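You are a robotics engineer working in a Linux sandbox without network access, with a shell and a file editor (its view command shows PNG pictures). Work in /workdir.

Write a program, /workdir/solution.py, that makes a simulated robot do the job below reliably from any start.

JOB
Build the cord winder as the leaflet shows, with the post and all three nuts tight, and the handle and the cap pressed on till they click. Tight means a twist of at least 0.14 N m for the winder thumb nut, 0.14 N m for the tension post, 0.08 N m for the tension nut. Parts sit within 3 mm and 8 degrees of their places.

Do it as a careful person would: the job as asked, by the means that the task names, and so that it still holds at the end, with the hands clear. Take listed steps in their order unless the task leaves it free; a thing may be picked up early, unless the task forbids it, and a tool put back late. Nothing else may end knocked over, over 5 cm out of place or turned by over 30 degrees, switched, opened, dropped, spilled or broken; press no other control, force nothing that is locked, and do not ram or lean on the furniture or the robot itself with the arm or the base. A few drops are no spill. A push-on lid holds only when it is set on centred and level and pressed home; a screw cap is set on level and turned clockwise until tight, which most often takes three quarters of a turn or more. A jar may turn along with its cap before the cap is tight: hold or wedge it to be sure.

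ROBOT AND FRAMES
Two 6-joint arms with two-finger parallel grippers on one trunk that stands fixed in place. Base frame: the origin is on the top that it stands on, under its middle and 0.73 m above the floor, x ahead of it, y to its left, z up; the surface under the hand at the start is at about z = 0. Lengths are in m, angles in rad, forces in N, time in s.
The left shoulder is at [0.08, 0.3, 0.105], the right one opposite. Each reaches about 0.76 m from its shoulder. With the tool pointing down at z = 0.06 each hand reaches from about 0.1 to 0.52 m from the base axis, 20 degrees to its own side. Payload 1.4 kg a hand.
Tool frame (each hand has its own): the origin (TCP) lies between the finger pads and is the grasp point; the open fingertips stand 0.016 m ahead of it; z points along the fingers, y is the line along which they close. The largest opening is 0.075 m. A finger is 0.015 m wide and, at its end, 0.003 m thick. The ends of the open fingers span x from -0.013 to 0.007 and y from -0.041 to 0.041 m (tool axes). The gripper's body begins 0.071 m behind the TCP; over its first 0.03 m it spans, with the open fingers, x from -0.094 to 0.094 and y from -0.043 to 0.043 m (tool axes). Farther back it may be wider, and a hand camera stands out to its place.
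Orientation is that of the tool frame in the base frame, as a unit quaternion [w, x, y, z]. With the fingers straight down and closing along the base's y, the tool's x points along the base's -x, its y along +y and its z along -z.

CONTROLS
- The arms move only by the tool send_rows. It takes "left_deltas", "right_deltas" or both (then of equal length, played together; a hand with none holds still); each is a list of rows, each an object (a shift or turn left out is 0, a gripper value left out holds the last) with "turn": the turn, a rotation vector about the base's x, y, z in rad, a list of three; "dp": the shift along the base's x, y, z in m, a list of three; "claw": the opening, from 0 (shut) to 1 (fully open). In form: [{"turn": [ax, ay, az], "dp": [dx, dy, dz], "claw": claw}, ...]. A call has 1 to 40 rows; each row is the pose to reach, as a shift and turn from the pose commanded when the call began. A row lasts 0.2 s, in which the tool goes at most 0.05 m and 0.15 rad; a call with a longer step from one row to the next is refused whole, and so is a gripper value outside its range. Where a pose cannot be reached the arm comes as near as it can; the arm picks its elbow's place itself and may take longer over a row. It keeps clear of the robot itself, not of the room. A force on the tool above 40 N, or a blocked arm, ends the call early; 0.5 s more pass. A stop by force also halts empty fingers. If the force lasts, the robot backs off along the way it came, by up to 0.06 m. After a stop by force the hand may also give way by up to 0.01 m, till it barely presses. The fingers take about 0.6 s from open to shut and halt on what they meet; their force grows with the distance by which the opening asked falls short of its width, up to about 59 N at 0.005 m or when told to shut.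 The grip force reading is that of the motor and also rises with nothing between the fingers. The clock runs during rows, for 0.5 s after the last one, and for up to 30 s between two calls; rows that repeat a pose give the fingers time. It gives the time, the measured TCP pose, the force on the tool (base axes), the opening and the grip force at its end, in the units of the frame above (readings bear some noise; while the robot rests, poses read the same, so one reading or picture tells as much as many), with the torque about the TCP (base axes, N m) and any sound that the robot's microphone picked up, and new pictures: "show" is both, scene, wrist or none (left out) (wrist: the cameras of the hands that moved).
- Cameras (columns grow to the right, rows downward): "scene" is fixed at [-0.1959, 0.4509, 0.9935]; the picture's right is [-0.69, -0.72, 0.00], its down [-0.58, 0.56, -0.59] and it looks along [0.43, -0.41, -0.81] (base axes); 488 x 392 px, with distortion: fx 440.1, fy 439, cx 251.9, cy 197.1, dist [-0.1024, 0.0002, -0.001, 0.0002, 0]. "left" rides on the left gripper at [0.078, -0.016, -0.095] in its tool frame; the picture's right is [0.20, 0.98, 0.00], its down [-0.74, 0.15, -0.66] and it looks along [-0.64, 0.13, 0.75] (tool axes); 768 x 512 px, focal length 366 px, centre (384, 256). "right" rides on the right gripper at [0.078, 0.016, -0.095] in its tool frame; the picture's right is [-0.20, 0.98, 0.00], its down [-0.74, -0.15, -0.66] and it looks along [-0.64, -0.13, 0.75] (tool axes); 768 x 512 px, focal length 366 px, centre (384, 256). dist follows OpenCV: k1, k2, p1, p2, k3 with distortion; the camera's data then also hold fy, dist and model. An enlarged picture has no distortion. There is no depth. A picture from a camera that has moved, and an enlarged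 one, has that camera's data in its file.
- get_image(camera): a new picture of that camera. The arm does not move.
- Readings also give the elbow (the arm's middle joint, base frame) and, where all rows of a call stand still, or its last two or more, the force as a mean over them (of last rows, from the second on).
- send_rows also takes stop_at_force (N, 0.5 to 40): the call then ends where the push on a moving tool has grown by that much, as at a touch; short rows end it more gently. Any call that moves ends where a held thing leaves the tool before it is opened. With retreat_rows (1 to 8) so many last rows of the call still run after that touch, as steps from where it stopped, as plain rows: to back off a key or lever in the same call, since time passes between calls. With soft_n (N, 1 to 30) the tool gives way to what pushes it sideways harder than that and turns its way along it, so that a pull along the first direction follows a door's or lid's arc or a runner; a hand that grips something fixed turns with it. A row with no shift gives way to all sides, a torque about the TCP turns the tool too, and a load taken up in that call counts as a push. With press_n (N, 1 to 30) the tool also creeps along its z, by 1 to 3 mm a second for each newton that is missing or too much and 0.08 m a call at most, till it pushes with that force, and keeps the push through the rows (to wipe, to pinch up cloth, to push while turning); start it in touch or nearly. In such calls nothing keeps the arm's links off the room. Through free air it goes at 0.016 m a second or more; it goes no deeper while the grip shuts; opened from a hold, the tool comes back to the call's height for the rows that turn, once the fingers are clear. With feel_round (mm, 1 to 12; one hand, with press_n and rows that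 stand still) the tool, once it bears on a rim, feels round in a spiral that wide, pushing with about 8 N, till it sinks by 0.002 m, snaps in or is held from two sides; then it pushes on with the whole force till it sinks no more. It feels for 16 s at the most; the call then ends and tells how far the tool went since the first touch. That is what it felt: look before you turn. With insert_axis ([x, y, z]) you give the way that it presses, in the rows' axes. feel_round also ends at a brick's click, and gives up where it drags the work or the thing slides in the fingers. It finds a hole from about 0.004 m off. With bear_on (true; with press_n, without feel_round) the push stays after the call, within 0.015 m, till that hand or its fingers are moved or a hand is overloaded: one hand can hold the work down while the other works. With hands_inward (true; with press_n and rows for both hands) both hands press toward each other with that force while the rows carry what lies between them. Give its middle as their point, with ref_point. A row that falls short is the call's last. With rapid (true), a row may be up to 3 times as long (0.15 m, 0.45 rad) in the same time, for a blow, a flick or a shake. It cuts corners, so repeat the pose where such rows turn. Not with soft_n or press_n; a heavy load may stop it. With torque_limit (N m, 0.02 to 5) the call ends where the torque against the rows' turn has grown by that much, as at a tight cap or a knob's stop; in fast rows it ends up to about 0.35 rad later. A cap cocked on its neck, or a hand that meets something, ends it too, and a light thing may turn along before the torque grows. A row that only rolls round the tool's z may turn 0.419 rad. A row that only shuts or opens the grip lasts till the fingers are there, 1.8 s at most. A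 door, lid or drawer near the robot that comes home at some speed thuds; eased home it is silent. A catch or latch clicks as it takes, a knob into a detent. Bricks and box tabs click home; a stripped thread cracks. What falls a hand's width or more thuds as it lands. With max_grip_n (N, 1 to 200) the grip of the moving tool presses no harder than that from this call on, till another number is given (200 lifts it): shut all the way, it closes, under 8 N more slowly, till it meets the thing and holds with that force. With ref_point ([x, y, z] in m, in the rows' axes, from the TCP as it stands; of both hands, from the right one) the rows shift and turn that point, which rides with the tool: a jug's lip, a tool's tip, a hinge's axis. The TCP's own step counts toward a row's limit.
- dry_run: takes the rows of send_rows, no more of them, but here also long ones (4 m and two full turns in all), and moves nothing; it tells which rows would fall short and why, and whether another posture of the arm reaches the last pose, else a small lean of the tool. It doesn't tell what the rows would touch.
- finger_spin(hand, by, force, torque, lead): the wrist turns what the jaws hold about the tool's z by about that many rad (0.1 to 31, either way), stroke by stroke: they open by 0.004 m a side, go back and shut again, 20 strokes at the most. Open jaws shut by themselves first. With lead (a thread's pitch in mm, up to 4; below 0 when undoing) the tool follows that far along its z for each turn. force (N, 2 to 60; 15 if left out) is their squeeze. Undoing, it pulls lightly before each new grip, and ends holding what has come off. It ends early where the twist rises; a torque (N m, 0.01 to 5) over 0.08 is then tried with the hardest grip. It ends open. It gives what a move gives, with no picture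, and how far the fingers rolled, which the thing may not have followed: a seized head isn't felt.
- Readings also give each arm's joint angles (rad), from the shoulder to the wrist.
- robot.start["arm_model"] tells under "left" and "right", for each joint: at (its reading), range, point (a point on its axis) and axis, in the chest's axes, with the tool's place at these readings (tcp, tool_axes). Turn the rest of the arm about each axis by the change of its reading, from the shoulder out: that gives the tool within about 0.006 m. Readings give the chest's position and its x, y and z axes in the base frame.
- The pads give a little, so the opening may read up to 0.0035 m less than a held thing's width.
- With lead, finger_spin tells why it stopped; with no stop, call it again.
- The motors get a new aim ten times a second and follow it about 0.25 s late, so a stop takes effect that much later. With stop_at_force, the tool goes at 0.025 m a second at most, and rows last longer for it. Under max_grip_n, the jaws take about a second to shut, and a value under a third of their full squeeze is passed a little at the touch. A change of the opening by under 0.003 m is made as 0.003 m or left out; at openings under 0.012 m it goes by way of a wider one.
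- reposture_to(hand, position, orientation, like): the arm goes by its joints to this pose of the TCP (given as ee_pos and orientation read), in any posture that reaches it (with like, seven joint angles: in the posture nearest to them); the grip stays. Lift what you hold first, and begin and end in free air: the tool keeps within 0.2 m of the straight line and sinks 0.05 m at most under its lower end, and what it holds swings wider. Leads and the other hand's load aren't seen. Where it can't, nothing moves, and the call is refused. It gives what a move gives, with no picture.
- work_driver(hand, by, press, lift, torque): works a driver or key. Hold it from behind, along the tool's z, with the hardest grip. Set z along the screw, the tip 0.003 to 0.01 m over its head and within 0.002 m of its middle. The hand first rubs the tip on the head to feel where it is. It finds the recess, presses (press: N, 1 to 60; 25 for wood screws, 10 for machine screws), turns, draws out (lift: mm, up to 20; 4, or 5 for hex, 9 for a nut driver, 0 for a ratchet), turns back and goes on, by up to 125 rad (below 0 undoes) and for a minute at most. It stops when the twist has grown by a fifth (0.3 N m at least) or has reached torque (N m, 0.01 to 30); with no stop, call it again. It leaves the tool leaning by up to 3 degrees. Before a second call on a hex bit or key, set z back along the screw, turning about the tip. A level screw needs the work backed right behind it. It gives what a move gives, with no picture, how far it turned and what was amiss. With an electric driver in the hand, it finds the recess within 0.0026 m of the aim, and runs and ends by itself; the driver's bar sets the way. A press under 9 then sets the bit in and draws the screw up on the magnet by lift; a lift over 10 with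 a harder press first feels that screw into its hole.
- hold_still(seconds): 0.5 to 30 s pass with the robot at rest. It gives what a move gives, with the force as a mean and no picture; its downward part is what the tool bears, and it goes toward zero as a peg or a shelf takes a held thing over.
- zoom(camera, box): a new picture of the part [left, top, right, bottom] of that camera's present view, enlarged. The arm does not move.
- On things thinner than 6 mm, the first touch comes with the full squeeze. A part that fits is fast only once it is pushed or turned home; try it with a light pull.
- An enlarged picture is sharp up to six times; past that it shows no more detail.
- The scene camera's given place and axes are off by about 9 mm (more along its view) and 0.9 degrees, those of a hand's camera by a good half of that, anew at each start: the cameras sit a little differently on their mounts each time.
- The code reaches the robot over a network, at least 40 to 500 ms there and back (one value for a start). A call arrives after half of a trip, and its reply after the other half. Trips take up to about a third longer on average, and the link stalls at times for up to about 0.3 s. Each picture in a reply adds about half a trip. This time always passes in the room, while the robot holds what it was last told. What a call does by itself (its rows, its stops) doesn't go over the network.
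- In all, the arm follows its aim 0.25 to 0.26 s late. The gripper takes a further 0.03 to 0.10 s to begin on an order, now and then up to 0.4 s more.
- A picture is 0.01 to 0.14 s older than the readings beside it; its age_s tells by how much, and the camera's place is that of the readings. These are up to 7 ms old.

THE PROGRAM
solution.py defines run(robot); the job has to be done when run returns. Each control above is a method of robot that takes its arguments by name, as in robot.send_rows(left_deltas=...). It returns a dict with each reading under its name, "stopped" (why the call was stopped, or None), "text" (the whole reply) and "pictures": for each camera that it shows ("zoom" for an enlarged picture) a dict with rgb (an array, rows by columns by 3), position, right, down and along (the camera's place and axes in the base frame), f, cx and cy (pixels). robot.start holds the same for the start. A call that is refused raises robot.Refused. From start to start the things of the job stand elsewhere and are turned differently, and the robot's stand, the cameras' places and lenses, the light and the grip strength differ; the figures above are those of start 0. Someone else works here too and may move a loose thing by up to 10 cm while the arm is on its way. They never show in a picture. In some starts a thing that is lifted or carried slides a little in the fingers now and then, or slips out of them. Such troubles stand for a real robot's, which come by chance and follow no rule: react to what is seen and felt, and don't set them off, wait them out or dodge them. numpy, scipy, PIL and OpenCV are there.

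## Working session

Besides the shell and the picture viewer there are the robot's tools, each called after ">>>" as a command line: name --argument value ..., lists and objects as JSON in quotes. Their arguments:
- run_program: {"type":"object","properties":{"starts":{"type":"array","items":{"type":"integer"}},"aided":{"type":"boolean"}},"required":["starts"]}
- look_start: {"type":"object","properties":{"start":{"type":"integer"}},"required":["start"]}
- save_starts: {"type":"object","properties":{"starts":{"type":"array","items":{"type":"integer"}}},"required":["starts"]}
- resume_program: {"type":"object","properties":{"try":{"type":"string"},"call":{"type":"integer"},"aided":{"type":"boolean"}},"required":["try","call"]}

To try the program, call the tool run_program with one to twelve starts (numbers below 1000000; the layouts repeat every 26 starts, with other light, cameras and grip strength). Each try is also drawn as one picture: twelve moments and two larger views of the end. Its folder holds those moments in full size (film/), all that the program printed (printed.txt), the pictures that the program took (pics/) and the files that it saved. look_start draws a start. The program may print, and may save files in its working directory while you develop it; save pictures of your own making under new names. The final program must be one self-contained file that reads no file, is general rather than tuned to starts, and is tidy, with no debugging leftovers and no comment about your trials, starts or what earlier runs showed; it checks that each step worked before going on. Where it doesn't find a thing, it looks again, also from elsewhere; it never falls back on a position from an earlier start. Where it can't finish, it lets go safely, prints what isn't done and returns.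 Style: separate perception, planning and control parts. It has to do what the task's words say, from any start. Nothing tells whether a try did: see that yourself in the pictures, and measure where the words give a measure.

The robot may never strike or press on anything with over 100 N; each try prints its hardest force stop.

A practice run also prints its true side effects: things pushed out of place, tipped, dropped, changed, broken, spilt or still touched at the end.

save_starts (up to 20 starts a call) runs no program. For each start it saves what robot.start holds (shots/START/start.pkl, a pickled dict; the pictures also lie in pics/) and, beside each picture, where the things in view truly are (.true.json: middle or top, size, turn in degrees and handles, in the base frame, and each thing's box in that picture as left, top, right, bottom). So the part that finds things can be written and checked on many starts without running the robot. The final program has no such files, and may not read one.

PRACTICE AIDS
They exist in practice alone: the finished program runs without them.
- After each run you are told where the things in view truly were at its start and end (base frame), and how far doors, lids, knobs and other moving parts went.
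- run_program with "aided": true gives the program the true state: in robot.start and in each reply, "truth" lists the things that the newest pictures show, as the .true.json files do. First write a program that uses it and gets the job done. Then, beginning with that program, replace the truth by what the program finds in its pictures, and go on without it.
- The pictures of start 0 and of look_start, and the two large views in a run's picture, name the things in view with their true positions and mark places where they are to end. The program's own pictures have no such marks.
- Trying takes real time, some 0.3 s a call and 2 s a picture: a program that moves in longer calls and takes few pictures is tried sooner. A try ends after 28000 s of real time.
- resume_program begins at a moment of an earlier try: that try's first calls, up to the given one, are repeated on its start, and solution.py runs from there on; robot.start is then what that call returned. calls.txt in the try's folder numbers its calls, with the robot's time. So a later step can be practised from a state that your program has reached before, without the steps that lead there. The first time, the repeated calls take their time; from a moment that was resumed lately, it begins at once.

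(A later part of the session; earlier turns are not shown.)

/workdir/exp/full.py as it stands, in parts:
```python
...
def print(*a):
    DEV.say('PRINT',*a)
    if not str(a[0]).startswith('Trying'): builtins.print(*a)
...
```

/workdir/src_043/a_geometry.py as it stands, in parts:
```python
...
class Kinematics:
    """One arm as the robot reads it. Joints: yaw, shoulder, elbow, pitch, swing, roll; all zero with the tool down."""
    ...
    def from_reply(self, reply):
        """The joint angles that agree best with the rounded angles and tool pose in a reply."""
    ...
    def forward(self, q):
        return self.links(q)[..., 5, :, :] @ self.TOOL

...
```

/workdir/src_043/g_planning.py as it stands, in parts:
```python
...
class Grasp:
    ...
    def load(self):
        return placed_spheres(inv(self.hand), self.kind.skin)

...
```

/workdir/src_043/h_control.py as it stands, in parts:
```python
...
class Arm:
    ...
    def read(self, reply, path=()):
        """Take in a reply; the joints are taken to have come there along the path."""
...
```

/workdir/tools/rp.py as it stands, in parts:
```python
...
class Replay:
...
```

```bash
cd /workdir && sed -n 5,238p src/j_skills.py | grep -v '#DEV'; sed -n 17,232p src/h_control.py | grep -v '#DEV' | grep -v '^$'
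```

```text
# ======================================================================================

class Hold:
    """A part in a hand."""

    def __init__(self, rig, arm, part, grasp):
        self.rig, self.arm, self.part, self.kind, self.grasp = rig, arm, part, part.kind, grasp
        self.origin, rig.hold = part.pose, self
        rig.room.things.remove(part)

    @classmethod
    def take(cls, rig, part, taking):
        """Grip a loose part and lift it; one that is kept in a holder has to come straight out of it first."""
        arm = cls.reach_for(rig, part, taking)
        hold = cls.close(rig, arm, part, taking.grasp)
        kept = bool(holders_near(rig.room.things, part.kind, part.middle, 9 * MM))
        for lift, draw in [(28 * MM, 0.0), (0.0, Taking.DRAW)] if kept else [(Taking.LIFT, Taking.DRAW)]:
            shortfall = arm.withdraw(lift, draw)
            if shortfall > 13 * MM:
                hold.glide(hold.origin, 8 * MM)
                hold.let_go(Taking.LIFT)
                raise Trouble(f"the {part.kind.name} does not come away")
        return hold

    @classmethod
    def shove(cls, rig, part, taking, way):
        """Slide a loose part along a way with the shut fingers."""
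        arm = cls.reach_for(rig, part, taking)
        for share in (0, 1.1) if taking.press else (1.1,):
            arm.glide(shifted(part.pose @ taking.grasp.hand, share * way), 4 * MM, taking.press)
        part.pose = shifted(part.pose, way)
        arm.glide(shifted(arm.hand, 4 * MM * (EZ - unit(way) * (not taking.press))))
        arm.withdraw(Taking.LIFT, Taking.DRAW)

    @classmethod
    def reach_for(cls, rig, part, taking):
        """Go over a loose part, look at it again and come down, feeling for the ground if it is near. Gives the arm."""
        arm, grasp, others = rig.arms[taking.arm.side], taking.grasp, rig.room.without(part).things
        ground = ground_of(part, others)
        below, flat = room_below(part, grasp, taking.gap, ground), part.middle[2] < ground + 3.5 * MM
        view = cls.hover(rig, arm, part, taking)
        rig.sight_marks(view)
        picture = arm.enlarged(view, part.middle, part.mesh.size + 14 * MM)
        fit = refit_part(view, picture, part, 13 * MM, others, rig.height_doubt(view, part.middle))
        if fit.support < 0.3:
            raise Trouble(f"the {part.kind.name} is not where it was")
        before, part.pose = part.pose, view.camera @ fit.pose
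        if not part.kind.sides:
            grasp.hand = upright(0, 0, 0, azimuth((inv(part.pose) @ before)[:3, 0])) @ grasp.hand
        cls.come_down(arm, part, grasp)
        sunk = arm.touch_down(part.pose @ grasp.hand, Grasp.PAD, below, 9 * MM) if below < 4.5 * MM else None
        if sunk is not None:
            if sunk < below - 7 * MM:
                raise Trouble(f"the fingers met something over the {part.kind.name}")
            aside = (with_depth_mended(view, part, below - sunk, MM) - part.pose)[:2, 3]
            part.pose = shifted(part.pose, [*aside, below - sunk])
            grasp.hand = shifted(grasp.hand, -below * flat * part.pose[2, :3])
            arm.glide(shifted(part.pose @ grasp.hand, -min(below, 0.7 * MM) * EZ))
        return arm

    @staticmethod
    def hover(rig, arm, part, taking):
        rig.use(arm)
        rig.travel(arm, arm.model.solve(backed_off(part.pose @ taking.grasp.hand, Taking.LIFT, Taking.DRAW)), taking.gap)
        return rig.look(arm)

    @staticmethod
    def come_down(arm, part, grasp):
        goal = part.pose @ grasp.hand
        arm.glide(backed_off(goal, Taking.LIFT + 2 * MM), 10 * MM)
        arm.trim(Grasp.PAD, apply(goal, Grasp.PAD), 1.5 * MM, 2)
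        arm.glide(goal, 7 * MM)
        if (apply(arm.hand, Grasp.PAD) - apply(goal, Grasp.PAD))[2] > 7 * MM:
            raise Trouble(f"the fingers met something over the {part.kind.name}")

    @classmethod
    def close(cls, rig, arm, part, grasp):
        arm.settle(part.pose @ grasp.hand, Grasp.PAD)
        arm.grip(part.kind.squeeze)
        if not -4.5 * MM < arm.gap - grasp.width < 2.5 * MM:
            raise Trouble(f"the fingers did not close on the {part.kind.name}")
        return cls(rig, arm, part, grasp.closed(inv(part.pose) @ arm.hand))

    @property
    def pose(self):
        return self.arm.hand @ inv(self.grasp.hand)

    @property
    def foot(self):
        """The middle of the part's lower end, in the hand's frame."""
        return apply(inv(self.grasp.hand), self.kind.height * EZ * (self.pose[2, 2] < 0))

    def is_held(self):
        return self.arm.gap > max(self.grasp.width - 9 * MM, 0.25 * self.grasp.width)

    def look(self):
        """Find how the part sits between the fingers. Gives the view."""
        if not self.is_held():
            raise Trouble(f"the {self.kind.name} has slipped out")
        view = self.rig.look(self.arm)
        picture = self.arm.enlarged(view, apply(self.pose, self.part.mesh.centre), self.part.mesh.size + 6 * MM)
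        fit = fit_load(view, picture, self.kind, self.grasp.hand)
        if fit.support > 0.25:
            self.grasp = Grasp(self.kind, inv(self.arm.model.mount @ fit.pose), self.grasp.width)
        return view

    def carry_over(self, goal):
        """Carry the part to the lift above the best pose of a goal. Gives that pose."""
        cost, T = goal.best(self.arm.model, self.rig.room_of(self.arm), self.grasp)
        if cost == np.inf:
            cost, T = goal.best(self.arm.model, self.rig.room_of(self.arm), self.grasp, -3 * MM)
        if cost == np.inf:
            raise Trouble(f"the {self.kind.name} cannot be left as it is held")
        self.rig.travel(self.arm, self.arm.model.solve(shifted(T, goal.lift * EZ) @ self.grasp.hand), load=self.grasp.load)
        return T

    def glide(self, T, pace=15 * MM):
        self.arm.glide(T @ self.grasp.hand, pace)

    def release(self):
        self.arm.relax()
        self.arm.set_gap(min(self.grasp.width + Grasp.ROOM_TO_LEAVE + MM, FULL_OPENING))

    def let_go(self, lift, T=None):
        """Leave the part, which then is at the pose T if that is known better than the hand tells."""
        self.part.pose = self.pose if T is None else T
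        self.release()
        self.rig.hold = None
        self.rig.room.things.append(self.part)
        self.arm.withdraw(lift)

    def set_down(self, goal):
        T = self.carry_over(goal)
        self.look()
        self.glide(shifted(T, 6 * MM * EZ))
        self.arm.touch_down(T @ self.grasp.hand, self.foot, -MM, 7 * MM)
        self.let_go(goal.lift, self.kind.grounded(self.pose, self.kind.bottom(T)))

    def topple(self, goal):
        """Let a disc go on its edge, so that it comes to lie on its other side."""
        self.glide(self.carry_over(goal))
        lying = Layover.settled(self.kind, self.origin @ self.kind.flip)
        self.let_go(goal.lift, shifted(lying, self.pose[:3, 3] * [1, 1, 0]))

    def lower(self):
        """Leave the part on whatever is straight under it."""
        with contextlib.suppress(Trouble):
            self.arm.touch_down(self.arm.hand, self.foot, 0.0, self.kind.bottom(self.pose))
        self.let_go(30 * MM)

    def gauge(self, view, T):
        """Correct how deep the part is thought to sit in the hand, by standing it where its pose is known to be T."""
        self.glide(shifted(T, 7 * MM * EZ), 8 * MM)
        sunk = self.arm.touch_down(T @ self.grasp.hand, self.foot, 0.0, 9 * MM)
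        if sunk is not None and abs(sunk) < 7 * MM:
            sight = apply(self.pose, self.part.mesh.centre) - apply(self.arm.hand, view.arm.mount[:3, 3])
            self.grasp.hand = inv(shifted(self.pose, sight * sunk / min(sight[2], -0.05))) @ self.arm.hand
        self.glide(shifted(T, 4 * MM * EZ))

    def has_tipped(self):
        """Whether a new look shows that the part has turned between the fingers."""
        before = self.grasp.hand[2, :3]
        self.look()
        return angle_between(before, self.grasp.hand[2, :3]) > 9 * DEG

    def height_over(self, T):
        """How high the part's foot is over where it would be in the pose T."""
        return (apply(self.arm.hand, self.foot) - apply(T @ self.grasp.hand, self.foot))[2]

    def poise(self, T):
        """Bring the part down to a pose in free air, its foot truly over its place. Gives how far the arm droops."""
        droop = 0.0
        if not -1.2 * MM < self.height_over(T) < 3 * MM:
            self.glide(shifted(T, 3 * MM * EZ), 8 * MM)
            droop = np.clip(3 * MM - self.height_over(T), -MM, 6 * MM)
            self.glide(shifted(T, droop * EZ), 3 * MM)
        self.arm.trim(self.foot, apply(T @ self.grasp.hand, self.foot), 0.5 * MM, 4)
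        return droop

    def can_be_at(self, T):
        """Whether the hand can hold the part in a pose, with room to spare for the joints."""
        body = self.rig.body(self.arm)
        q = self.arm.model.solve(np.array([shifted(T, rise * EZ) for rise in (0, 6 * MM)]) @ self.grasp.hand)
        return body.reaches(q).all() and body.clearance(q).min() > -MM

    def line_up(self, T, wanted, period):
        """Turn the part at the pose T till it points in a wanted direction, give or take whole periods."""
        least = wrap((wanted - azimuth(T[:3, 0])) * 2 * np.pi / period) * period / (2 * np.pi)
        goal = next((each for each in spun(T, np.array([least, least - np.sign(least) * period])) if self.can_be_at(each)), T)
        for each in (T, goal):
            self.glide(shifted(each, 4 * MM * EZ), 8 * MM)
        self.poise(goal)

    def lead_through(self, seat, gate, tooth=0.0, stride=MM):
        """Lower the part past a height at which it may catch. Gives the seat as turned or shifted, or None.

        It feels for teeth by turning, else ever further sideways, mostly along the pads, where it is least sure."""
        random, across = np.random.default_rng(round(self.arm.reply["clock"])), unit(self.arm.hand[:3, 1] * [1, 1, 0])
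        for attempt in range(10 if tooth else 8):
            aim = turned(seat, tooth * ((attempt + 1) // 2) * (-1) ** attempt * EZ)
            if not tooth:
                aside = random.uniform(0.3, 0.5) * (-1) ** attempt * stride * np.cross(across, EZ) + random.uniform(-0.25, 0.25) * MM * across
                aim = shifted(aim, attempt * aside)
            if attempt and tooth and not self.can_be_at(shifted(aim, gate * EZ)):
                continue
            droop = self.poise(shifted(aim, (gate + 2.5 * MM) * EZ))
            self.glide(shifted(aim, (gate + min(droop, 2 * MM) - 7 * MM) * EZ), 2.5 * MM)
            if self.height_over(aim) < gate - 2.8 * MM:
                return aim
            if self.kind.tips and self.has_tipped():
                break
        return None

    def press_home(self):
        """Press down ever harder till the part clicks. Tells whether it did."""
        arm = self.arm
        arm.grip(200)
        for force in (8, 15, 22, 28, 34, 40, 45):
            if self.rig.clicked() or arm.force[2] > 32:
                break
            arm.exert(self.pose[:3, 3], -force * EZ)
        return self.rig.clicked()

class Arm:
    """Moves one arm by its joints, making up for their friction, and keeps what it last read."""
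    STIFFNESS = np.array([100.0, 120.0, 100.0, 10.0, 10.0, 10.0])
    ROW_SHIFT, ROW_TURN, ROWS = 0.048, 0.145, 40
    def __init__(self, robot, model):
        self.robot, self.model, self.side, self.kinematics = robot, model, model.side, model.kinematics
        self.q, self.lag, self.reply = self.kinematics.from_reply(robot.start), np.zeros(6), robot.start
        self.heard, self.squeezing, self.other = "", False, None
        self.lose_track()
    @staticmethod
    def drag(q):
        """By how much each joint trails its command; friction grows with the load on it."""
        reach = 0.264 * np.sin(q[1]) + 0.25 * np.cos(q[1] + q[2] - 0.24)
        return np.array([5, max(33 * reach - 1, 4), 9.3, 5 + 6 * abs(q[1:4].sum()), 5 + 6 * abs(q[4]), 6.3]) * 1e-3
    @property
    def gap(self):
        return self.reply[self.side + "_finger_gap"]
    @property
    def force(self):
        return np.array(self.reply[self.side + "_contact_force"])
    @property
    def hand(self):
        return self.model.hand(self.q, self.lag)
    def read(self, reply, path=()):
        """Take in a reply; the joints are taken to have come there along the path."""
        q = self.kinematics.from_reply(reply)
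        trail = np.array([self.q, *path]) if len(path) else np.array([self.q, q])
        steps = np.diff(trail, axis=0)
        share = np.abs(steps) + 1e-9
        for step in steps + (q - trail[-1]) * share / share.sum(0):
            self.lag = np.clip(self.lag - step / TrueArm.PLAY, -1, 1)
        self.q, self.reply = q, reply
    @property
    def twist(self):
        """The moment with which the hand turns what it holds clockwise, as seen from above."""
        return self.reply[self.side + "_moment"][2]
    def lose_track(self):
        """Take the readings for the command, which is no longer known exactly."""
        self.aim, self.sent, self.way, self.adrift = self.q, self.kinematics.forward(self.q), np.zeros(6), True
    def reposture(self, q):
        """Let the robot go to the joint angles by itself, which also makes its command known."""
        T = self.kinematics.forward(q)
        x, y, z, w = Rotation.from_matrix(T[:3, :3]).as_quat()
        try:
            self.read(self.robot.reposture_to(hand=self.side, position=T[:3, 3].round(4).tolist(), orientation=[w, x, y, z]))
        except self.robot.Refused as refusal:
            raise Trouble(f"a move of the {self.side} arm was refused: {refusal}") from None
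        self.aim, self.sent, self.way, self.adrift = np.array(q), T, np.zeros(6), False
    def command(self, aims, path=(), claw=None, **options):
        """Send joint commands as rows, splitting the steps that are too long and rounding them as the robot does."""
        rows, last = [], self.aim
        for aim in np.clip(aims, self.kinematics.lower + 0.004, self.kinematics.upper - 0.004):
            step = difference(self.kinematics.forward(aim), self.kinematics.forward(last))
            turn = max(np.linalg.norm(step[3:]), np.abs(aim - last).max())
            count = int(max(np.linalg.norm(step[:3]) / self.ROW_SHIFT, turn / self.ROW_TURN)) + 1
            rows, last = [*rows, *np.linspace(last, aim, count + 1)[1:]], aim
        while rows:
            steps = np.array([difference(T, self.sent) for T in self.kinematics.forward(np.array(rows[:self.ROWS]))])
            steps = np.c_[steps[:, :3].round(4), steps[:, 3:].round(3)]
            count = next((i for i, step in enumerate(steps) if np.linalg.norm(step[3:]) > 2.9), len(steps))
            deltas = [{"dp": step[:3].tolist(), "turn": step[3:].tolist()} for step in steps[:count]]
            if claw is not None:
                deltas[0]["claw"], self.squeezing = float(np.clip(claw / FULL_OPENING, 0, 1)), claw == 0
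            try:
                reply = self.robot.send_rows(**{self.side + "_deltas": deltas}, **options)
            except self.robot.Refused as refusal:
                self.adrift = True
                raise Trouble(f"a move of the {self.side} arm was refused: {refusal}") from None
            self.heard += str(reply.get("heard", ""))
            if reply["stopped"] or "out of reach" in reply["text"]:
                self.halt(reply, np.array([self.aim, *rows[:count]]))
            self.aim, self.sent, rows = rows[count - 1], nudged(self.sent, steps[count - 1]), rows[count:]
        self.read(reply, path)
    def halt(self, reply, trail):
        """Give up a move that ended early, which resets both arms' commands; leave a barred posture by the trail."""
        barred = not reply["stopped"] and not self.adrift
        for arm in (self, self.other):
            arm.read(reply)
            arm.lose_track()
        if barred:
            self.kinematics.barred = np.vstack([self.kinematics.barred, self.q])
            self.command(trail[:np.abs(trail - self.q).sum(1).argmin() or 1][:-4:-1])
        raise Trouble(f"the {self.side} arm was stopped: {reply['stopped'] or 'out of reach'}")
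    def follow(self, path, press=0.0, **options):
        """Run through readings, one a row, each joint commanded ahead by its friction and by a downward press."""
        aims, last = [], self.q
        for q in path:
            moving = np.abs(q - last) > 4e-4
            self.way, last = np.where(moving, np.sign(q - last), self.way), np.where(moving, q, last)
            lead = self.wound(q, apply(self.model.hand(q), Grasp.PAD), np.r_[-press * EZ, 0, 0, 0]) if press else 0.0
            aims.append(q + self.way * self.drag(q) + lead)
        self.command(np.array(aims), path, **options)
    def move(self, waypoints, speed=1.0, **options):
        """Run the joints straight from one waypoint to the next, slowing down at each."""
        path, last = [], self.q
        for q in waypoints:
            poses = self.kinematics.forward(np.linspace(last, q, 9))
            steps = np.array([difference(b, a) for a, b in zip(poses, poses[1:])])
            rows = 8 * max(np.linalg.norm(steps[:, :3], axis=1).max() / 0.042, np.linalg.norm(steps[:, 3:], axis=1).max() / 0.13)
            path += [last + share * (q - last) for share in eased(rows / speed)]
            last = q
        self.follow(path, **options)
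    def line(self, start, goal, pace):
        """Readings that take the true hand straight from one pose to another, by about pace metres a row."""
        step = difference(goal, start)
        rows = max(np.linalg.norm(step[:3]) / pace, np.linalg.norm(step[3:]) / 0.12)
        return self.model.solve(np.array([nudged(start, share * step) for share in eased(rows)]))
    def passable(self, path):
        """The beginning of a path, as far as it is within the arm's limits or no further beyond them than now."""
        return path[np.cumprod(self.kinematics.margin(path) > min(self.kinematics.margin(self.q) - 0.01, 0)) > 0]
    def glide(self, goal, pace=15 * MM, press=0.0):
        path = self.line(self.model.hand(self.q), goal, pace)
        if len(self.passable(path)) < len(path):
            raise Trouble(f"the {self.side} arm cannot reach that far")
        self.follow(path, press)
    def withdraw(self, lift, draw=0.0):
        """Rise straight, then draw back along the fingers, as far as the arm can. Gives the height that it lacks."""
        top = backed_off(self.hand, lift)
        legs = [self.line(self.model.hand(self.q), top, 10 * MM), self.line(top, backed_off(top, 0, draw), 15 * MM)]
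        path = self.passable(np.vstack(legs[:1 + (draw > 0)]))
        if not len(path):
            return 0.0
        self.follow(path)
        return self.model.hand(path[-1])[2, 3] - self.hand[2, 3]
    def touch_down(self, T, point, expected, most):
        """Sink slowly from the pose T till a point of the hand's frame is held up. Gives how far it got, or None."""
        for depth in np.arange(expected + 5 * MM, most + 5 * MM, 3 * MM):
            self.glide(shifted(T, -depth * EZ), 2.5 * MM)
            sunk = (apply(T, point) - apply(self.hand, point))[2]
            if sunk < depth - 3.8 * MM:
                return sunk
        return None
    def settle(self, T, point):
        """Make up for what a point of the hand's frame has fallen short of the pose T."""
        for _ in range(3):
            miss = apply(T, point) - apply(self.hand, point)
            if np.linalg.norm(miss[:2]) < 1.8 * MM and miss[2] > -1.2 * MM or miss[2] < -6 * MM:
                break
            self.glide(shifted(T, 0.3 * miss))
    def wound(self, q, point, wrench):
        """By how much the joints' commands must lead for the hand to exert a force at a point, and a moment."""
        return self.model.sensitivity(q, self.lag, point)[:, :6].T @ wrench / self.STIFFNESS
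    def exert(self, point, force=(0, 0, 0), moment=(0, 0, 0)):
        lead = self.wound(self.q, point, np.r_[force, moment])
        self.command([self.q + lead + np.clip(lead, -self.drag(self.q), self.drag(self.q))] * 2)
    def relax(self):
        self.way = np.zeros(6)
        self.command([self.q])
    def circle(self, hand, axis, start, end, press=0.0):
        """Turn the hand's pose about a vertical axis from one angle to another."""
        turns = start + (end - start) * eased(abs(end - start) / 0.135)
        self.follow(self.model.solve(hinged(twist(EZ, axis), turns) @ hand), press)
    def trim(self, point, target, tolerance, tries=6):
        """Bring a point of the hand's frame over a target, moving only the wrist, whose steps are the finest."""
        for _ in range(tries):
            now = apply(self.hand, point)
            if np.linalg.norm((target - now)[:2]) < tolerance:
                break
            step = np.zeros(6)
            step[3:5] = np.linalg.solve(self.model.sensitivity(self.q, self.lag, now)[:2, 3:5], (target - now)[:2])
            step[np.abs(step) < 0.45 * tolerance / Body.LEVERS] = 0
            self.way = np.sign(step)
            self.command([self.q + step + self.way * (self.drag(self.q) + TrueArm.PLAY * (self.way * self.lag + 1))])
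    def set_gap(self, gap):
        self.command([self.aim], claw=gap, max_grip_n=200)
    def grip(self, force):
        self.command([self.aim], claw=0.0, max_grip_n=force)
    def view(self):
        reply = self.robot.get_image(camera=self.side)
        return View(self.model, self.q, self.lag, self.gap, Picture(reply["pictures"][self.side]))
    def enlarged(self, view, point, radius):
        """An enlarged picture of what lies within a radius of a point."""
        seen = apply(inv(view.camera), point)
        size = np.array([view.picture.width, view.picture.height])
        half = np.clip(view.picture.f * radius / max(seen[2], 0.03), 43, 255) * np.array([1.5, 1])
        middle = np.clip(view.picture.project(seen), half, size - half)
        reply = self.robot.zoom(camera=self.side, box=np.r_[middle - half, middle + half].astype(int).tolist())
        return Picture(reply["pictures"]["zoom"])
def eased(rows):
    """The shares of a way at the ends of about so many rows, beginning and ending slowly."""
    count = int(np.ceil(rows + 2.2)) if rows > 0.8 else 1 + int(rows > 0.3)
    paces = np.minimum(np.minimum(np.arange(1, count + 1) * 0.45, np.arange(count, 0, -1) ** 1.5 * 0.17), 1)
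    return np.cumsum(paces) / paces.sum()
```

```bash
cd /workdir && cat exp/full.py; echo ------; cat tools/useexp.sh; echo -----; cat exp/disc.py | head -60; ls runs/045_start422/pics | wc -l
```

```text
# development wrapper: logs to log.txt, prints little
import os,time,traceback,builtins,pickle
KN={'crank wheel':CRANK,'idler gear':IDLER,'reel pinion':PINION,'drive flange':DRIVE_FLANGE,'reel core':CORE,'top flange':TOP_FLANGE,'tension disc':DISC,'tension spring':SPRING,'cord guide':GUIDE,'winder thumb nut':THUMB_NUT,'idler cap':CAP,'crank handle':HANDLE,'tension post':POST,'tension nut':TENSION_NUT}
MESHES={n:m for n,m in globals().items() if isinstance(m,Mesh)}
def freeze(things): return [(t.kind.name if t.kind else next(n for n,m in MESHES.items() if m is t.mesh),np.float32(t.pose)) for t in things]
class DEV:
    U6=np.array([1e3]*3+[1/DEG]*3); robot=None; f=None; job=None; pics=0
    def say(*a):
        if DEV.f: builtins.print('%4d'%(DEV.robot._n-1),*[np.round(x,2 if np.abs(x).max()<1 else 1) if isinstance(x,(float,np.floating,np.ndarray)) else x for x in a],file=DEV.f,flush=True)
    def view(rig,v): v.n=DEV.robot._n-1; DEV.robot.note('view',side=v.side,q=v.q,lag=v.lag,gap=v.gap,mount=v.arm.mount,errors=v.arm.errors.copy(),things=freeze(rig.room.things),plate=rig.calibration.plate)
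    def note(tag,v,part=None,fit=None,**kw): DEV.robot.note(tag,view=v.n,errors=v.arm.errors.copy(),kind=part and part.kind.name,pose=part and part.pose,fit=fit and (fit.pose,fit.support,fit.visible),**kw)
    def true(arm,kind,near):
        c=[th for th in arm.reply.get('truth',[]) if KN.get(th['name']) is kind]
        return min(c,key=lambda th:np.linalg.norm(th['centre']-near)) if c else None
    def tz(hold):
        m=apply(hold.pose,hold.kind.mesh.centre); th=DEV.true(hold.arm,hold.kind,m)
        return '' if th is None else 'true z %.0f (est %.1f) tilt %d yaw %d'%(th['centre'][2]*1e3,m[2]*1e3,th['tilt'],th['yaw'])
    def gate(hold,gate,k,e0,e1,droop): DEV.say('  gate %.1f try %d droop %.1f'%(gate*1e3,k,droop*1e3),e0*1e3,e1*1e3,hold.arm.force,DEV.tz(hold))
    def hover(hold,seat,planned): DEV.say('  hover lean %.0f gap %.1f'%(hold.grasp.lean/DEG,hold.arm.gap*1e3),difference(seat,planned)*DEV.U6,DEV.tz(hold))
    def keyed(hold,flats): DEV.say('  keyed flats %.0f flange %.0f'%(flats/DEG%60,azimuth(hold.pose[:3,0])/DEG%60),DEV.tz(hold),'pinion',[t['yaw']%60 for t in hold.arm.reply.get('truth',[]) if 'pinion' in t['name']])
    def stroke(s,hand,end): DEV.say('  stroke tw %.2f lag %.1f dz %.1f gap %.1f'%(s.arm.twist,(s.angle_of(hand,end)-end)/DEG,(s.arm.hand[2,3]-hand[2,3])*1e3,s.arm.gap*1e3),s.arm.force,DEV.tz(s.hold),s.arm.heard)
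    def twisted(s,hand,a): DEV.say('   twist %.2f at %.1f lag %.1f'%(s.arm.twist,a/DEG,(s.angle_of(hand,a)-a)/DEG),s.arm.force,DEV.tz(s.hold),s.arm.heard)
    def found(scan,part,g,new):
        f=DEV.fits[part.kind]; ok=scan.bears_out(part,f.support); DEV.say('  found' if ok and new else '  reject',part.kind.name,part.middle*1e3,'tilt %.0f sup %.2f vis %.2f'%(tilt_of(part.pose)/DEG,f.support,f.visible),DEV.share,g.__name__[:4]); DEV.note('found',scan.view,part,f)
    def inspected(v,part,fits,poll):
        DEV.say(' inspect',part.kind.name,v.side,part.middle*1e3,' '.join('%.0f/z%.0f/%.2f/%.2f'%(tilt_of(v.camera@f.pose)/DEG,part.kind.bottom(v.camera@f.pose)*1e3,f.support,f.evidence/fits[0].evidence) for f in fits[:5]),'lead %.2f'%poll.result()[1] if poll.votes else 'none'); DEV.note('inspect',v,part,fits[0] if fits else None)
    def checked(v,step,fit,miss,shown): DEV.say(' check sup %.2f vis %.2f'%(fit.support,fit.visible),miss*DEV.U6); DEV.note('check',v,Thing(step.kind.mesh,shown,step.kind),fit,step=step.name)
    def surveyed(job): DEV.say('surveyed; missing',[k.name for k in job.survey.missing()],len(job.survey.loose()),'cpu %.0f'%time.process_time())
    def step(job,step): DEV.say('STEP',step.name,'t %.0f cpu %.0f'%(max(a.reply['clock'] for a in job.rig.arms.values()),time.process_time()))
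def print(*a):
    DEV.say('PRINT',*a)
    if not str(a[0]).startswith('Trying'): builtins.print(*a)
real_run=run
def run(robot):
    np.set_printoptions(suppress=True,linewidth=200); DEV.robot=dev.Recorder(robot); DEV.f=open('log.txt','w')
    try: real_run(DEV.robot)
    except Exception: DEV.say('CRASH',traceback.format_exc()); traceback.print_exc(limit=-2)
    import resource; builtins.print('cpu %.0f mem %d'%(time.process_time(),resource.getrusage(0).ru_maxrss//1024))
------
#!/bin/bash
cat > /workdir/solution.py <<F
import sys; sys.path.insert(0,'/workdir/tools')
import dev; dev.one_thread(); dev.load_src(globals())
F
cat "$@" >> /workdir/solution.py
-----
def _build(self):
    H,rig=self.handling,self.rig
    P=lambda *a:(DEV.say(*a),builtins.print(DEV.robot._n,*a))
    for k in range(7):
        try:
            self.recover()
            if k==0: part=H.find(DISC,1.0)
            else:
                for _ in range(3):
                    self.survey.track_down()
                    part=min(self.survey.loose(DISC),key=lambda p:p.middle[2])
                    if self.survey.inspect(part): break
            P('disc',np.round(part.middle*1e3),round(tilt_of(part.pose)/DEG),[(t['centre'],180-t['tilt']) for t in rig.working.reply['truth'] if 'disc' in t['name']])
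            if k<6: P(H.turn_over(part))
        except Trouble as t:
            P('trouble',t); rig.troubled=True
Job.build=_build
1890
```

```bash
cd /workdir && cat > /tmp/mz.py <<'E'
import sys,glob,os
from PIL import Image,ImageDraw
run,a,b,kind=sys.argv[1],int(sys.argv[2]),int(sys.argv[3]),sys.argv[4]
fs=sorted(glob.glob(f'/workdir/runs/{run}/pics/*.png'),key=lambda f:int(os.path.basename(f).split('_')[0]))
fs=[f for f in fs if a<=int(os.path.basename(f).split('_')[0])<=b and (kind=='all' or kind in f.split('/')[-1])]
n=int(sys.argv[5]) if len(sys.argv)>5 else 30
if len(fs)>n: fs=[fs[i*len(fs)//n] for i in range(n)]
c=6; w,h=270,180
W=Image.new('RGB',(c*w,((len(fs)+c-1)//c)*h))
for i,f in enumerate(fs):
    im=Image.open(f).convert('RGB').resize((w,h)); ImageDraw.Draw(im).text((3,3),os.path.basename(f)[:-4],fill=(255,255,0)); W.paste(im,((i%c)*w,(i//c)*h))
W.save('/tmp/mz.png')
E
python /tmp/mz.py 045_start415 690 830 zoom 30
```

```text
(no output)
```

View /tmp/mz.png

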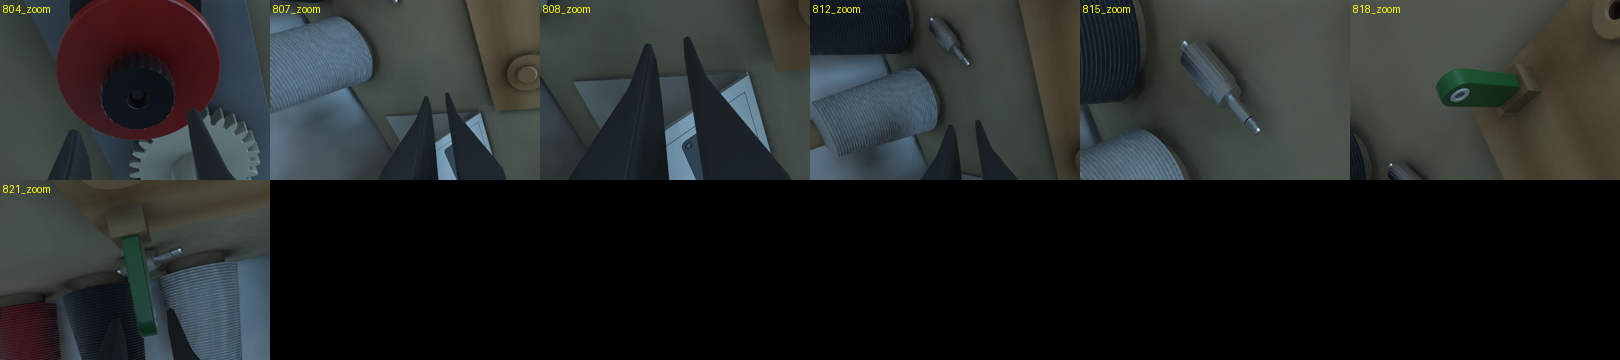

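```bash
cd /workdir && python /tmp/mz.py 045_start415 822 900 zoom 12; cp /tmp/mz.png /tmp/mz1.png; ls runs/045_start422/pics | grep zoom.png | cut -d_ -f1 | sort -n | awk '$1>900 && $1<1250' | tr '\n' ' '; python /tmp/mz.py 045_start422 960 1200 zoom 36; python - <<'E'
from PIL import Image
a=Image.open('/tmp/mz1.png');b=Image.open('/tmp/mz.png')
W=Image.new('RGB',(a.width,a.height+b.height));W.paste(a,(0,0));W.paste(b,(0,a.height));W.save('/tmp/mz.png')
E
```

```text
903 906 916 925 933 939 942 946 957 964 970 973 976 986 993 1002 1011 1020 1026 1034 1043 1049 1052 1056 1075 1082 1085 1086 1092 1093 1096 1099 1112 1113 1137 1143 1146 1149 1159 1162 1165 1168 1187 1188 1193 1194 1197 1198 1202 1206 1216 1222 1225 1233 1242 1245 1249 
```

View /tmp/mz.png

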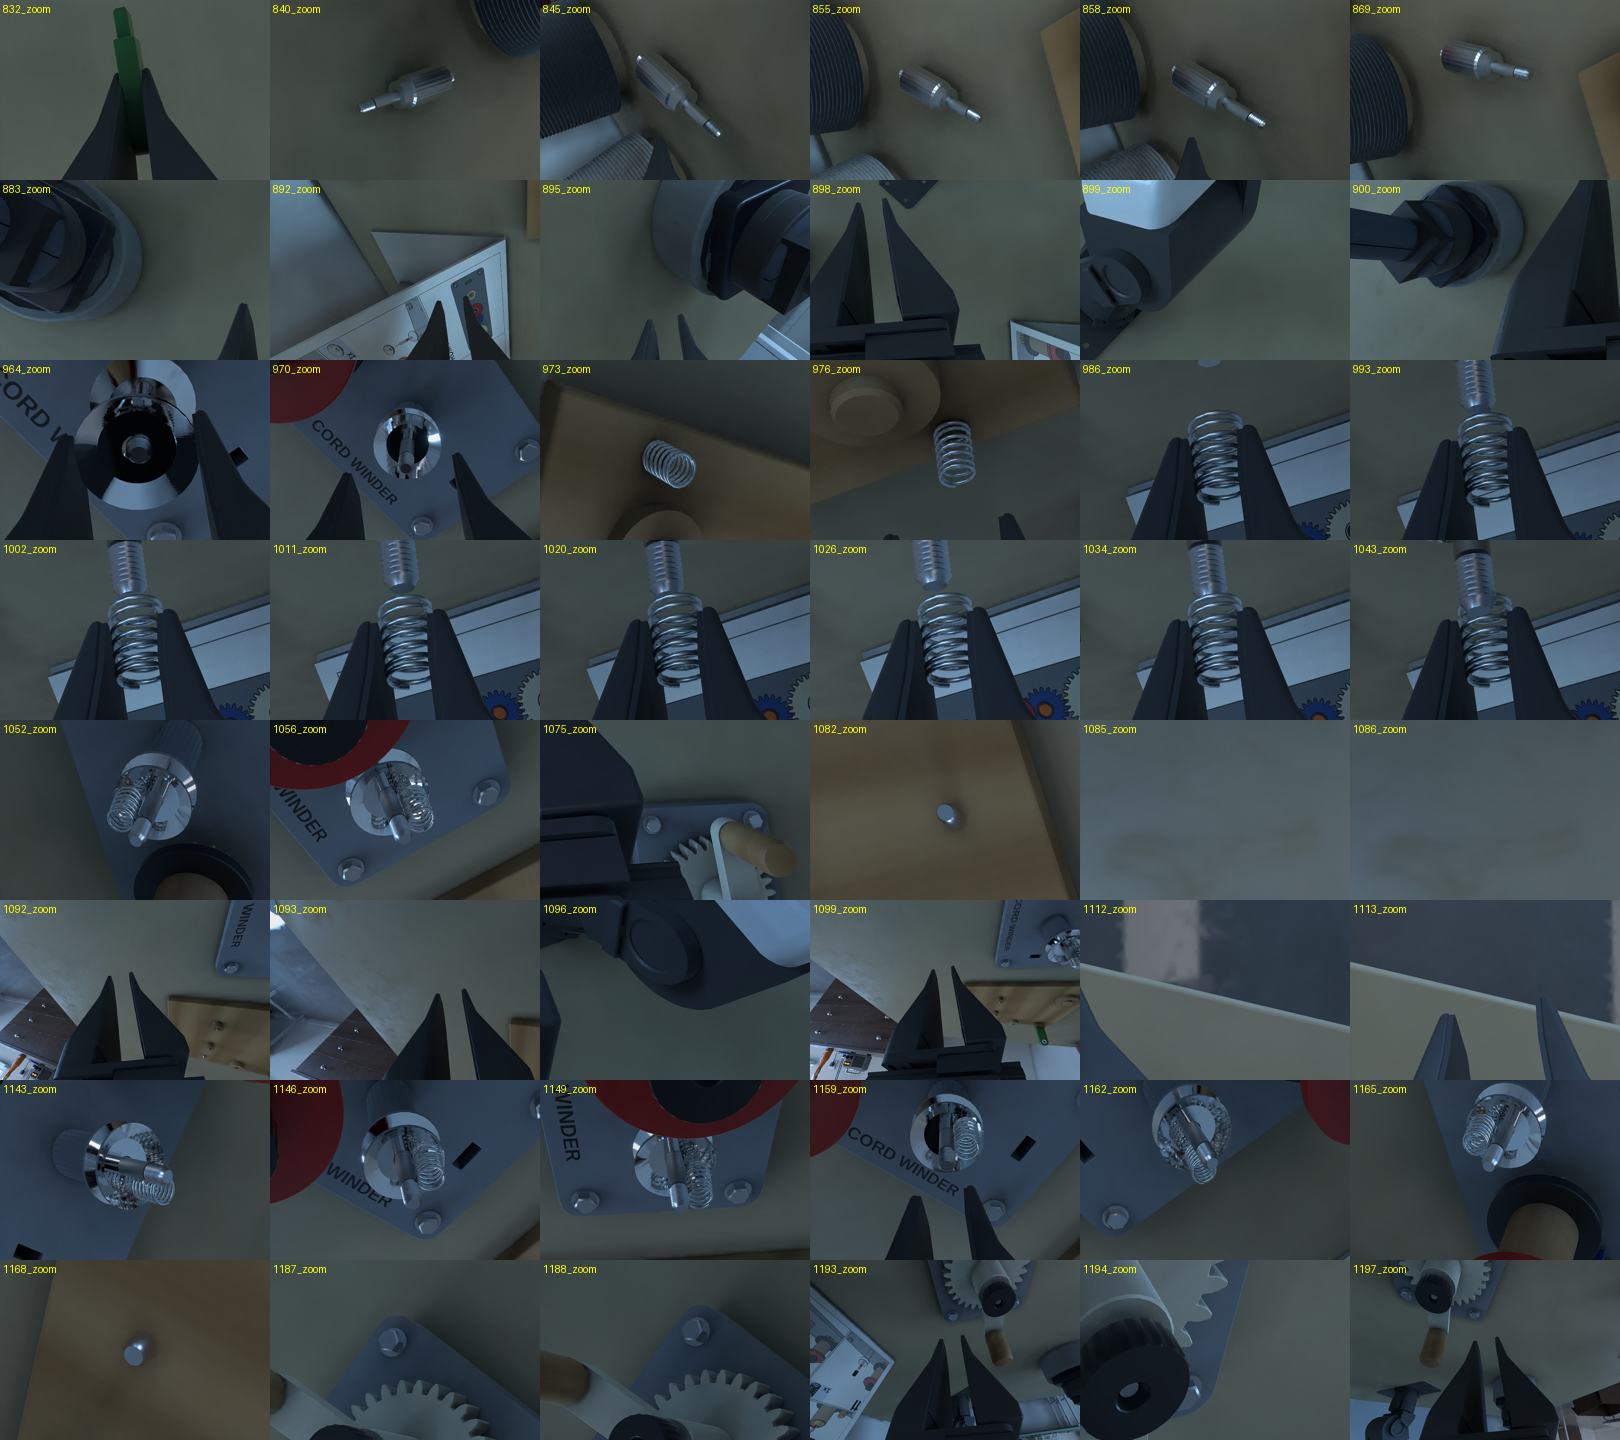

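```bash
cd /workdir && cat tools/rp.py | head -50; cat tools/oor.py | head -30; sed -n 7,66p src/i_rig.py | grep -v '^$'; grep -n -A12 "^ARM_SPHERES" src/c_models.py | cut -c1-200; grep -n -E "^(TRUNK_FOOT|POLE|ARM_|UPPER|FORE|SHOULDER|LINK)" src/*.py | cut -c1-220; grep -n -A12 "def margin" src/a_geometry.py
```

```text
# replay helpers
import sys; sys.path.insert(0,'/workdir/tools')
import dev,numpy as np,glob,pickle,time
dev.one_thread()
np.set_printoptions(suppress=True,linewidth=200,precision=1)
dev.load_src(globals())
class _D:
    def __getattr__(s,k): return lambda *a,**kw:None
DEV=_D()
KBN={k.name:k for k in KIT}
class Replay:
    def __init__(s,run):
        s.run=run if '/' in run else '/workdir/runs/'+run; s.L=dev.read_log(s.run); s.F=dev.pic_files(s.run)
        s.start=s.L[0][3]
        for p in s.start['pictures'].values(): p['rgb']=np.zeros((512,768,3),np.uint8)
        s.views={n:kw for n,name,kw,r,t in s.L if name=='note:view'}
        s.calls={n:(name,kw,r) for n,name,kw,r,t in s.L if not name.startswith('note')}
    def notes(s,tag): return [(n,kw) for n,name,kw,r,t in s.L if name=='note:'+tag]
    def last_view(s,n,side=None): return max(m for m,v in s.views.items() if m<=n and side in(None,v['side']))
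    def arm(s,n,side=None,errors=None):
        v=s.views[s.last_view(n,side)]; A=TrueArm(v['side'],s.start); A.set_errors(v['errors'] if errors is None else errors); A.mount=v['mount']; return A
    def things(s,n):
        return [Thing(KBN[k].mesh,T.astype(float),KBN[k]) if k in KBN else Thing(globals()[k],T.astype(float)) for k,T in s.views[s.last_view(n)]['things']]
    def pic(s,n):
        cam=next(iter(s.calls[n][2]['pictures'])); p=dict(s.calls[n][2]['pictures'][cam]); p['rgb']=cv2.imread(s.F[n,cam])[:,:,::-1].copy(); return Picture(p)
    def view(s,n,errors=None):
        n=s.last_view(n); v=s.views[n]; return View(s.arm(n,errors=errors),v['q'],v['lag'],v['gap'],s.pic(n))
    def hand(s,n,side):
        A=s.arm(n,side); return A.hand(A.kinematics.from_reply(s.calls[n][2]))
def name_of(t): return t.kind.name if t.kind else next(n for n,m in globals().items() if m is t.mesh)
exec(open('/workdir/tools/rp.py').read())
np.set_printoptions(precision=2)
for run in sys.argv[1:]:
    R=Replay(run); last=-100
    for n,(name,kw,r) in R.calls.items():
        if not isinstance(r,dict): continue
        for k,v in r.items():
            if 'out of reach' in k or 'leant' in k:
                side='left' if 'left' in k else 'right'
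                if n-last>12 or 'other arm' in str(v) or 'leant' in k or 'posture' in str(v):
                    K=Kinematics(side,R.start); O=Kinematics('left' if side=='right' else 'right',R.start)
                    print(run,n,side,k[:30] if 'leant' in k else '',str(v)[:150],K.from_reply(r),'other',O.from_reply(r))
                last=n
print(K.lower,K.upper)
class Rig:
    """Both arms in the room. One of them works at a time, while the other is parked."""
    NARROW = 15 * MM
    # Joint angles of the right arm, mirrored for the left one.
    PARKED, FOLDED = np.array([0, -0.45, 0.4, -0.1, 0, 0]), np.array([-0.45, 0.6, -0.3, 0, 0])
    FIRST_VIEWS = np.array([[0.3, -0.2, -0.1, -0.1, 0.6, -1.9], [0.75, -0.55, 0.45, -0.1, 0, 0],
                            [1.05, -0.4, 0.2, -0.15, -0.6, 1.9], [0.55, -0.35, 0.1, -0.15, -0.8, 1.9]])
    def __init__(self, robot):
        self.calibration = Calibration(robot.start)
        self.arms = {side: Arm(robot, model) for side, model in self.calibration.arms.items()}
        self.arms["left"].other, self.arms["right"].other = self.arms["right"], self.arms["left"]
        shoulders = [Thing(SHOULDER, upright(*arm.kinematics.origin[:2])) for arm in self.arms.values()]
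        self.room = Room(TRUNK.things + shoulders)
        self.postures = {side: random_postures(arm.model) for side, arm in self.arms.items()}
        self.working, self.hold, self.troubled, self.last_view = None, None, False, {}
    @staticmethod
    def sided(arm, q):
        return q * (1 if arm.side == "right" else np.array([-1, 1, 1, 1, -1, -1]))
    def nearest(self, point):
        return min(self.arms.values(), key=lambda arm: np.linalg.norm(arm.kinematics.origin - point))
    def room_of(self, arm):
        """The room with the other arm parked in it."""
        return Room([*self.room.things, Thing(FOLDED_ARM, upright(*arm.other.kinematics.origin[:2]))])
    def body(self, arm, gap=0.0, load=None, without=()):
        return Body(arm.model, self.room_of(arm).without(*without), max(gap, arm.gap), load)
    def use(self, arm):
        if self.working not in (None, arm):
            self.park(self.working)
        self.working = arm
    def park(self, arm):
        """Fold an arm up. If it is adrift, the robot ends that.
        In an unknown room it folds before it swings, edging on to the side to which it has been turned."""
        if not self.room.of_shape(LEAFLET):
            self.travel(arm, np.r_[arm.q[0] * (2.5 if abs(arm.q[0]) < 0.4 else 1), self.FOLDED])
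        self.travel(arm, self.sided(arm, self.PARKED + [0.2 * arm.adrift, 0, 0, -0.1 * arm.adrift, 0, 0]))
        if arm.adrift:
            arm.reposture(self.PARKED)
        self.working = None
    def travel(self, arm, q, gap=None, load=None, without=()):
        """Go to joint angles by a free route, setting the fingers to a gap on the way."""
        route = self.body(arm, gap or 0.0, load, without).route(arm.q, q)
        if route is None:
            raise Trouble(f"there is no free way for the {arm.side} arm")
        arm.move(route, claw=gap)
    def look(self, arm):
        self.last_view[arm.side] = view = arm.view()
        DEV.view(self, view)  #DEV
        return view
62:ARM_SPHERES = {1: np.array([(20, 0, z, 50) for z in (130, 200, 264)]) * MM,
63-               2: np.array([(x, 0, 324, 45) for x in (60, 120, 190, 265)]) * MM,
64-               3: np.array([(x, 0, 250, 38) for x in (305, 335)]) * MM}
65-UPPER_ARM = Mesh(*[cylinder(55, z, z + 30, 12, (20, 0)) for z in range(0, 300, 30)])
66-FOLDED_ARM = Mesh(cylinder(60, 0, 400), box(-160, 245, -70, 70, 140, 520))
67-SHOULDER = Mesh(box(-45, 44, -104, 104, 0, 8), cylinder(48, 0, 140))
68-TRUNK_FOOT = Mesh(cylinder(54, 0, 28), cylinder(46, 28, 55))
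69-POLE = Mesh(cylinder(35, 50, 120), *[cylinder(22, z, z + 80, 12) for z in range(120, 600, 80)])
70-
71-PLATE_TOP, WASHER_TOP = 14, 16
72-CRANK_X, IDLER_X, REEL_X, POST_X, SLOT_X = -101, -40.5, 0, 62.4, 106.5
73-PLATE_OUTLINE = rounded_box(-158.4, 127, -47.9, 47.9, 10)
74-
src/c_models.py:62:ARM_SPHERES = {1: np.array([(20, 0, z, 50) for z in (130, 200, 264)]) * MM,
src/c_models.py:65:UPPER_ARM = Mesh(*[cylinder(55, z, z + 30, 12, (20, 0)) for z in range(0, 300, 30)])
src/c_models.py:67:SHOULDER = Mesh(box(-45, 44, -104, 104, 0, 8), cylinder(48, 0, 140))
src/c_models.py:68:TRUNK_FOOT = Mesh(cylinder(54, 0, 28), cylinder(46, 28, 55))
src/c_models.py:69:POLE = Mesh(cylinder(35, 50, 120), *[cylinder(22, z, z + 80, 12) for z in range(120, 600, 80)])
254:    def margin(self, q):
255-        """About how far the joints may turn before one is at its end, or the robot bars the way."""
256-        guards = apply_each(self.forward(q), self.GUARD[:, :3])
257-        shoulder = np.linalg.norm(np.maximum(guards - self.origin, [-np.inf, -np.inf, 0]), axis=-1)
258-        gaps = shoulder - self.GUARD[:, 3]
259-        barred = np.linalg.norm((q[..., None, :] - self.barred) * [1, 1, 1, 0.6, 0.5, 0.3], axis=-1) - 0.08
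260-        stretch = (q[..., 2:3] - self.STRETCHED) / 4
261-        return np.nan_to_num(np.concatenate([q - self.lower, self.upper - q, 4 * gaps, barred, stretch], -1).min(-1), nan=-1.0)
```

```bash
cd /workdir && grep -n "GUARD" src/a_geometry.py | head -3; grep -n -B1 -A14 "def hand_spheres" src/c_models.py | cut -c1-170; cat > /tmp/o1.py <<'E'
exec(open('/workdir/tools/rp.py').read())
np.set_printoptions(precision=2)
R=Replay('043_start264')
for n,(name,kw,r) in R.calls.items():
    if not isinstance(r,dict): continue
    for k,v in r.items():
        if 'out of reach' in k:
            side='left' if 'left' in k else 'right'
            K=Kinematics(side,R.start); q=K.from_reply(r); T=K.forward(q)
            print(n,k,str(v)[:130],q,(T[:3,3]*1e3).round(),'z',T[:3,2],'x',T[:3,0])
E
python /tmp/o1.py; python - <<'E'
import json,glob,os,numpy as np
fs=sorted(glob.glob('/workdir/runs/045_start420/pics/*left.json'),key=lambda f:int(os.path.basename(f).split('_')[0]))
print(list(json.load(open(fs[0])).keys()))
for f in fs:
    n=int(os.path.basename(f).split('_')[0]); j=json.load(open(f))
    if n>660 and j['position'][1]<0: print(n,np.round(j['position'],3),np.round(j['along'],2))
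E
```

```text
197:    GUARD = np.array([(-27, 0, -40, 128), (76, 15, -94, 90), (76, -15, -94, 90), (-38, 0, -66, 136)]) * MM
256:        guards = apply_each(self.forward(q), self.GUARD[:, :3])
258:        gaps = shoulder - self.GUARD[:, 3]
41-@functools.lru_cache(32)
42:def hand_spheres(gap):
43-    """Spheres (x, y, z, radius) that fill the hand, with a margin that grows away from the fingertips."""
44-    spheres = []
45-    for z in (14.5, 11.5, 7.5, 2, -5, -13, -22, -32, -43, -54):
46-        inner, back = np.interp(z, [-61.4, 16], [4.2, 0]), np.interp(z, [-61.4, 16], [-77.5, -5.6])
47-        radius = (np.interp(z, [-50, -11, 16], [24.5, 7.8, 3.0]) - inner) / 2
48-        first, last = back + 1.2 * radius, 6.5 - radius
49-        spheres += [(x, sign * (gap / MM / 2 + inner + radius), z, radius + 0.04 * (14.5 - z)) for sign in (1, -1)
50-                    for x in np.linspace(first, last, int((last - first) / max(1.4 * radius, 4)) + 2)]
51-    spheres += [(x, sign * (gap / MM / 2 + y), -42 + 0.42 * (x + 56), 7)
52-                for x, y, sign in lattice(np.linspace(-56, -88, 5), [7, 18], [1, -1])]
53-    width = max(gap / MM / 2 + 37, 48) - 10
54-    spheres += [(x, y, -70, 14) for x, y in lattice(np.linspace(-80, 0, 6), np.linspace(-width, width, 7))]
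55-    spheres += [(x, y, -95, 26) for x, y in lattice([-72, -44, -14], [-30, 0, 30])]
56-    spheres += [(x, y, -102, 22) for x, y in lattice([30, 60, 88], [-14, 14])]
651 right hand out of reach, approached as far as the arm can row 4 (row 4: the arm would meet the robot's body; short by 0.003 m and 0.0 rad) [ 1.26  0.15  0.77 -0.36 -0.2   0.41] [ 138. -221.   31.] z [ 0.03 -0.55 -0.84] x [ 0.14 -0.82  0.55]
652 right hand out of reach, approached as far as the arm can row 1 (row 1: the arm would meet the robot's body; short by 0.009 m and 0.017 rad) [ 1.26  0.15  0.77 -0.36 -0.2   0.41] [ 138. -221.   31.] z [ 0.03 -0.55 -0.84] x [ 0.14 -0.82  0.55]
664 left hand out of reach, approached as far as the arm can row 24 (row 24: the arm would meet the robot's body; short by 0.006 m and 0.0 rad) [-1.44  0.33  0.27 -1.43 -0.05  0.06] [ 113. -185.   69.] z [ 0.04 -0.73 -0.68] x [-0.15  0.67 -0.73]
677 left hand out of reach, approached as far as the arm can row 25 (row 25: the arm would meet the robot's body; short by 0.004 m and 0.0 rad) [-1.43  0.4   0.15 -1.29 -0.07  0.04] [ 116. -188.   64.] z [ 0.02 -0.67 -0.74] x [-0.14  0.73 -0.67]
678 left hand out of reach, approached as far as the arm can row 1 (row 1: the arm would meet the robot's body; short by 0.005 m and 0.017 rad) [-1.43  0.4   0.15 -1.29 -0.07  0.04] [ 116. -188.   64.] z [ 0.02 -0.67 -0.74] x [-0.14  0.73 -0.67]
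['position', 'right', 'down', 'along', 'f', 'cx', 'cy', 'age_s']
793 [-0.09  -0.15   0.386] [ 0.26 -0.24 -0.94]
```

```bash
cd /workdir && python /tmp/mz.py 045_start420 690 800 zoom 18; sed -n 192,206p src/a_geometry.py | cut -c1-200
```

```text
    TWISTS = np.array([twist(axis, point) for axis, point in zip(AXES, POINTS)])
    TOOL = pose([0.221, 0, 0.0837], np.diag([-1.0, 1.0, -1.0]))
    ZERO = np.array([0, 0, 1, 1, 1, 0]) * np.pi / 2
    REAL_JOINTS, STRETCHED = [0, 1, 3, 4, 5, 6], -1.19
    # The robot keeps these spheres of the tool's frame (x, y, z, radius) off the axis under the shoulder.
    GUARD = np.array([(-27, 0, -40, 128), (76, 15, -94, 90), (76, -15, -94, 90), (-38, 0, -66, 136)]) * MM

    def __init__(self, side, start):
        model = start["arm_model"][side]
        self.side, self.mirror = side, 1 if side == "left" else -1
        self.signs = np.array([-self.mirror, 1, 1, 1, self.mirror, self.mirror])
        self.origin = np.array([*model["point"][0][:2], start["chest position"][2]])
        limits = (np.array(model["range"])[self.REAL_JOINTS].T - self.ZERO) * self.signs
        self.lower, self.upper, self.barred = limits.min(0), limits.max(0), np.zeros((0, 6))
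```

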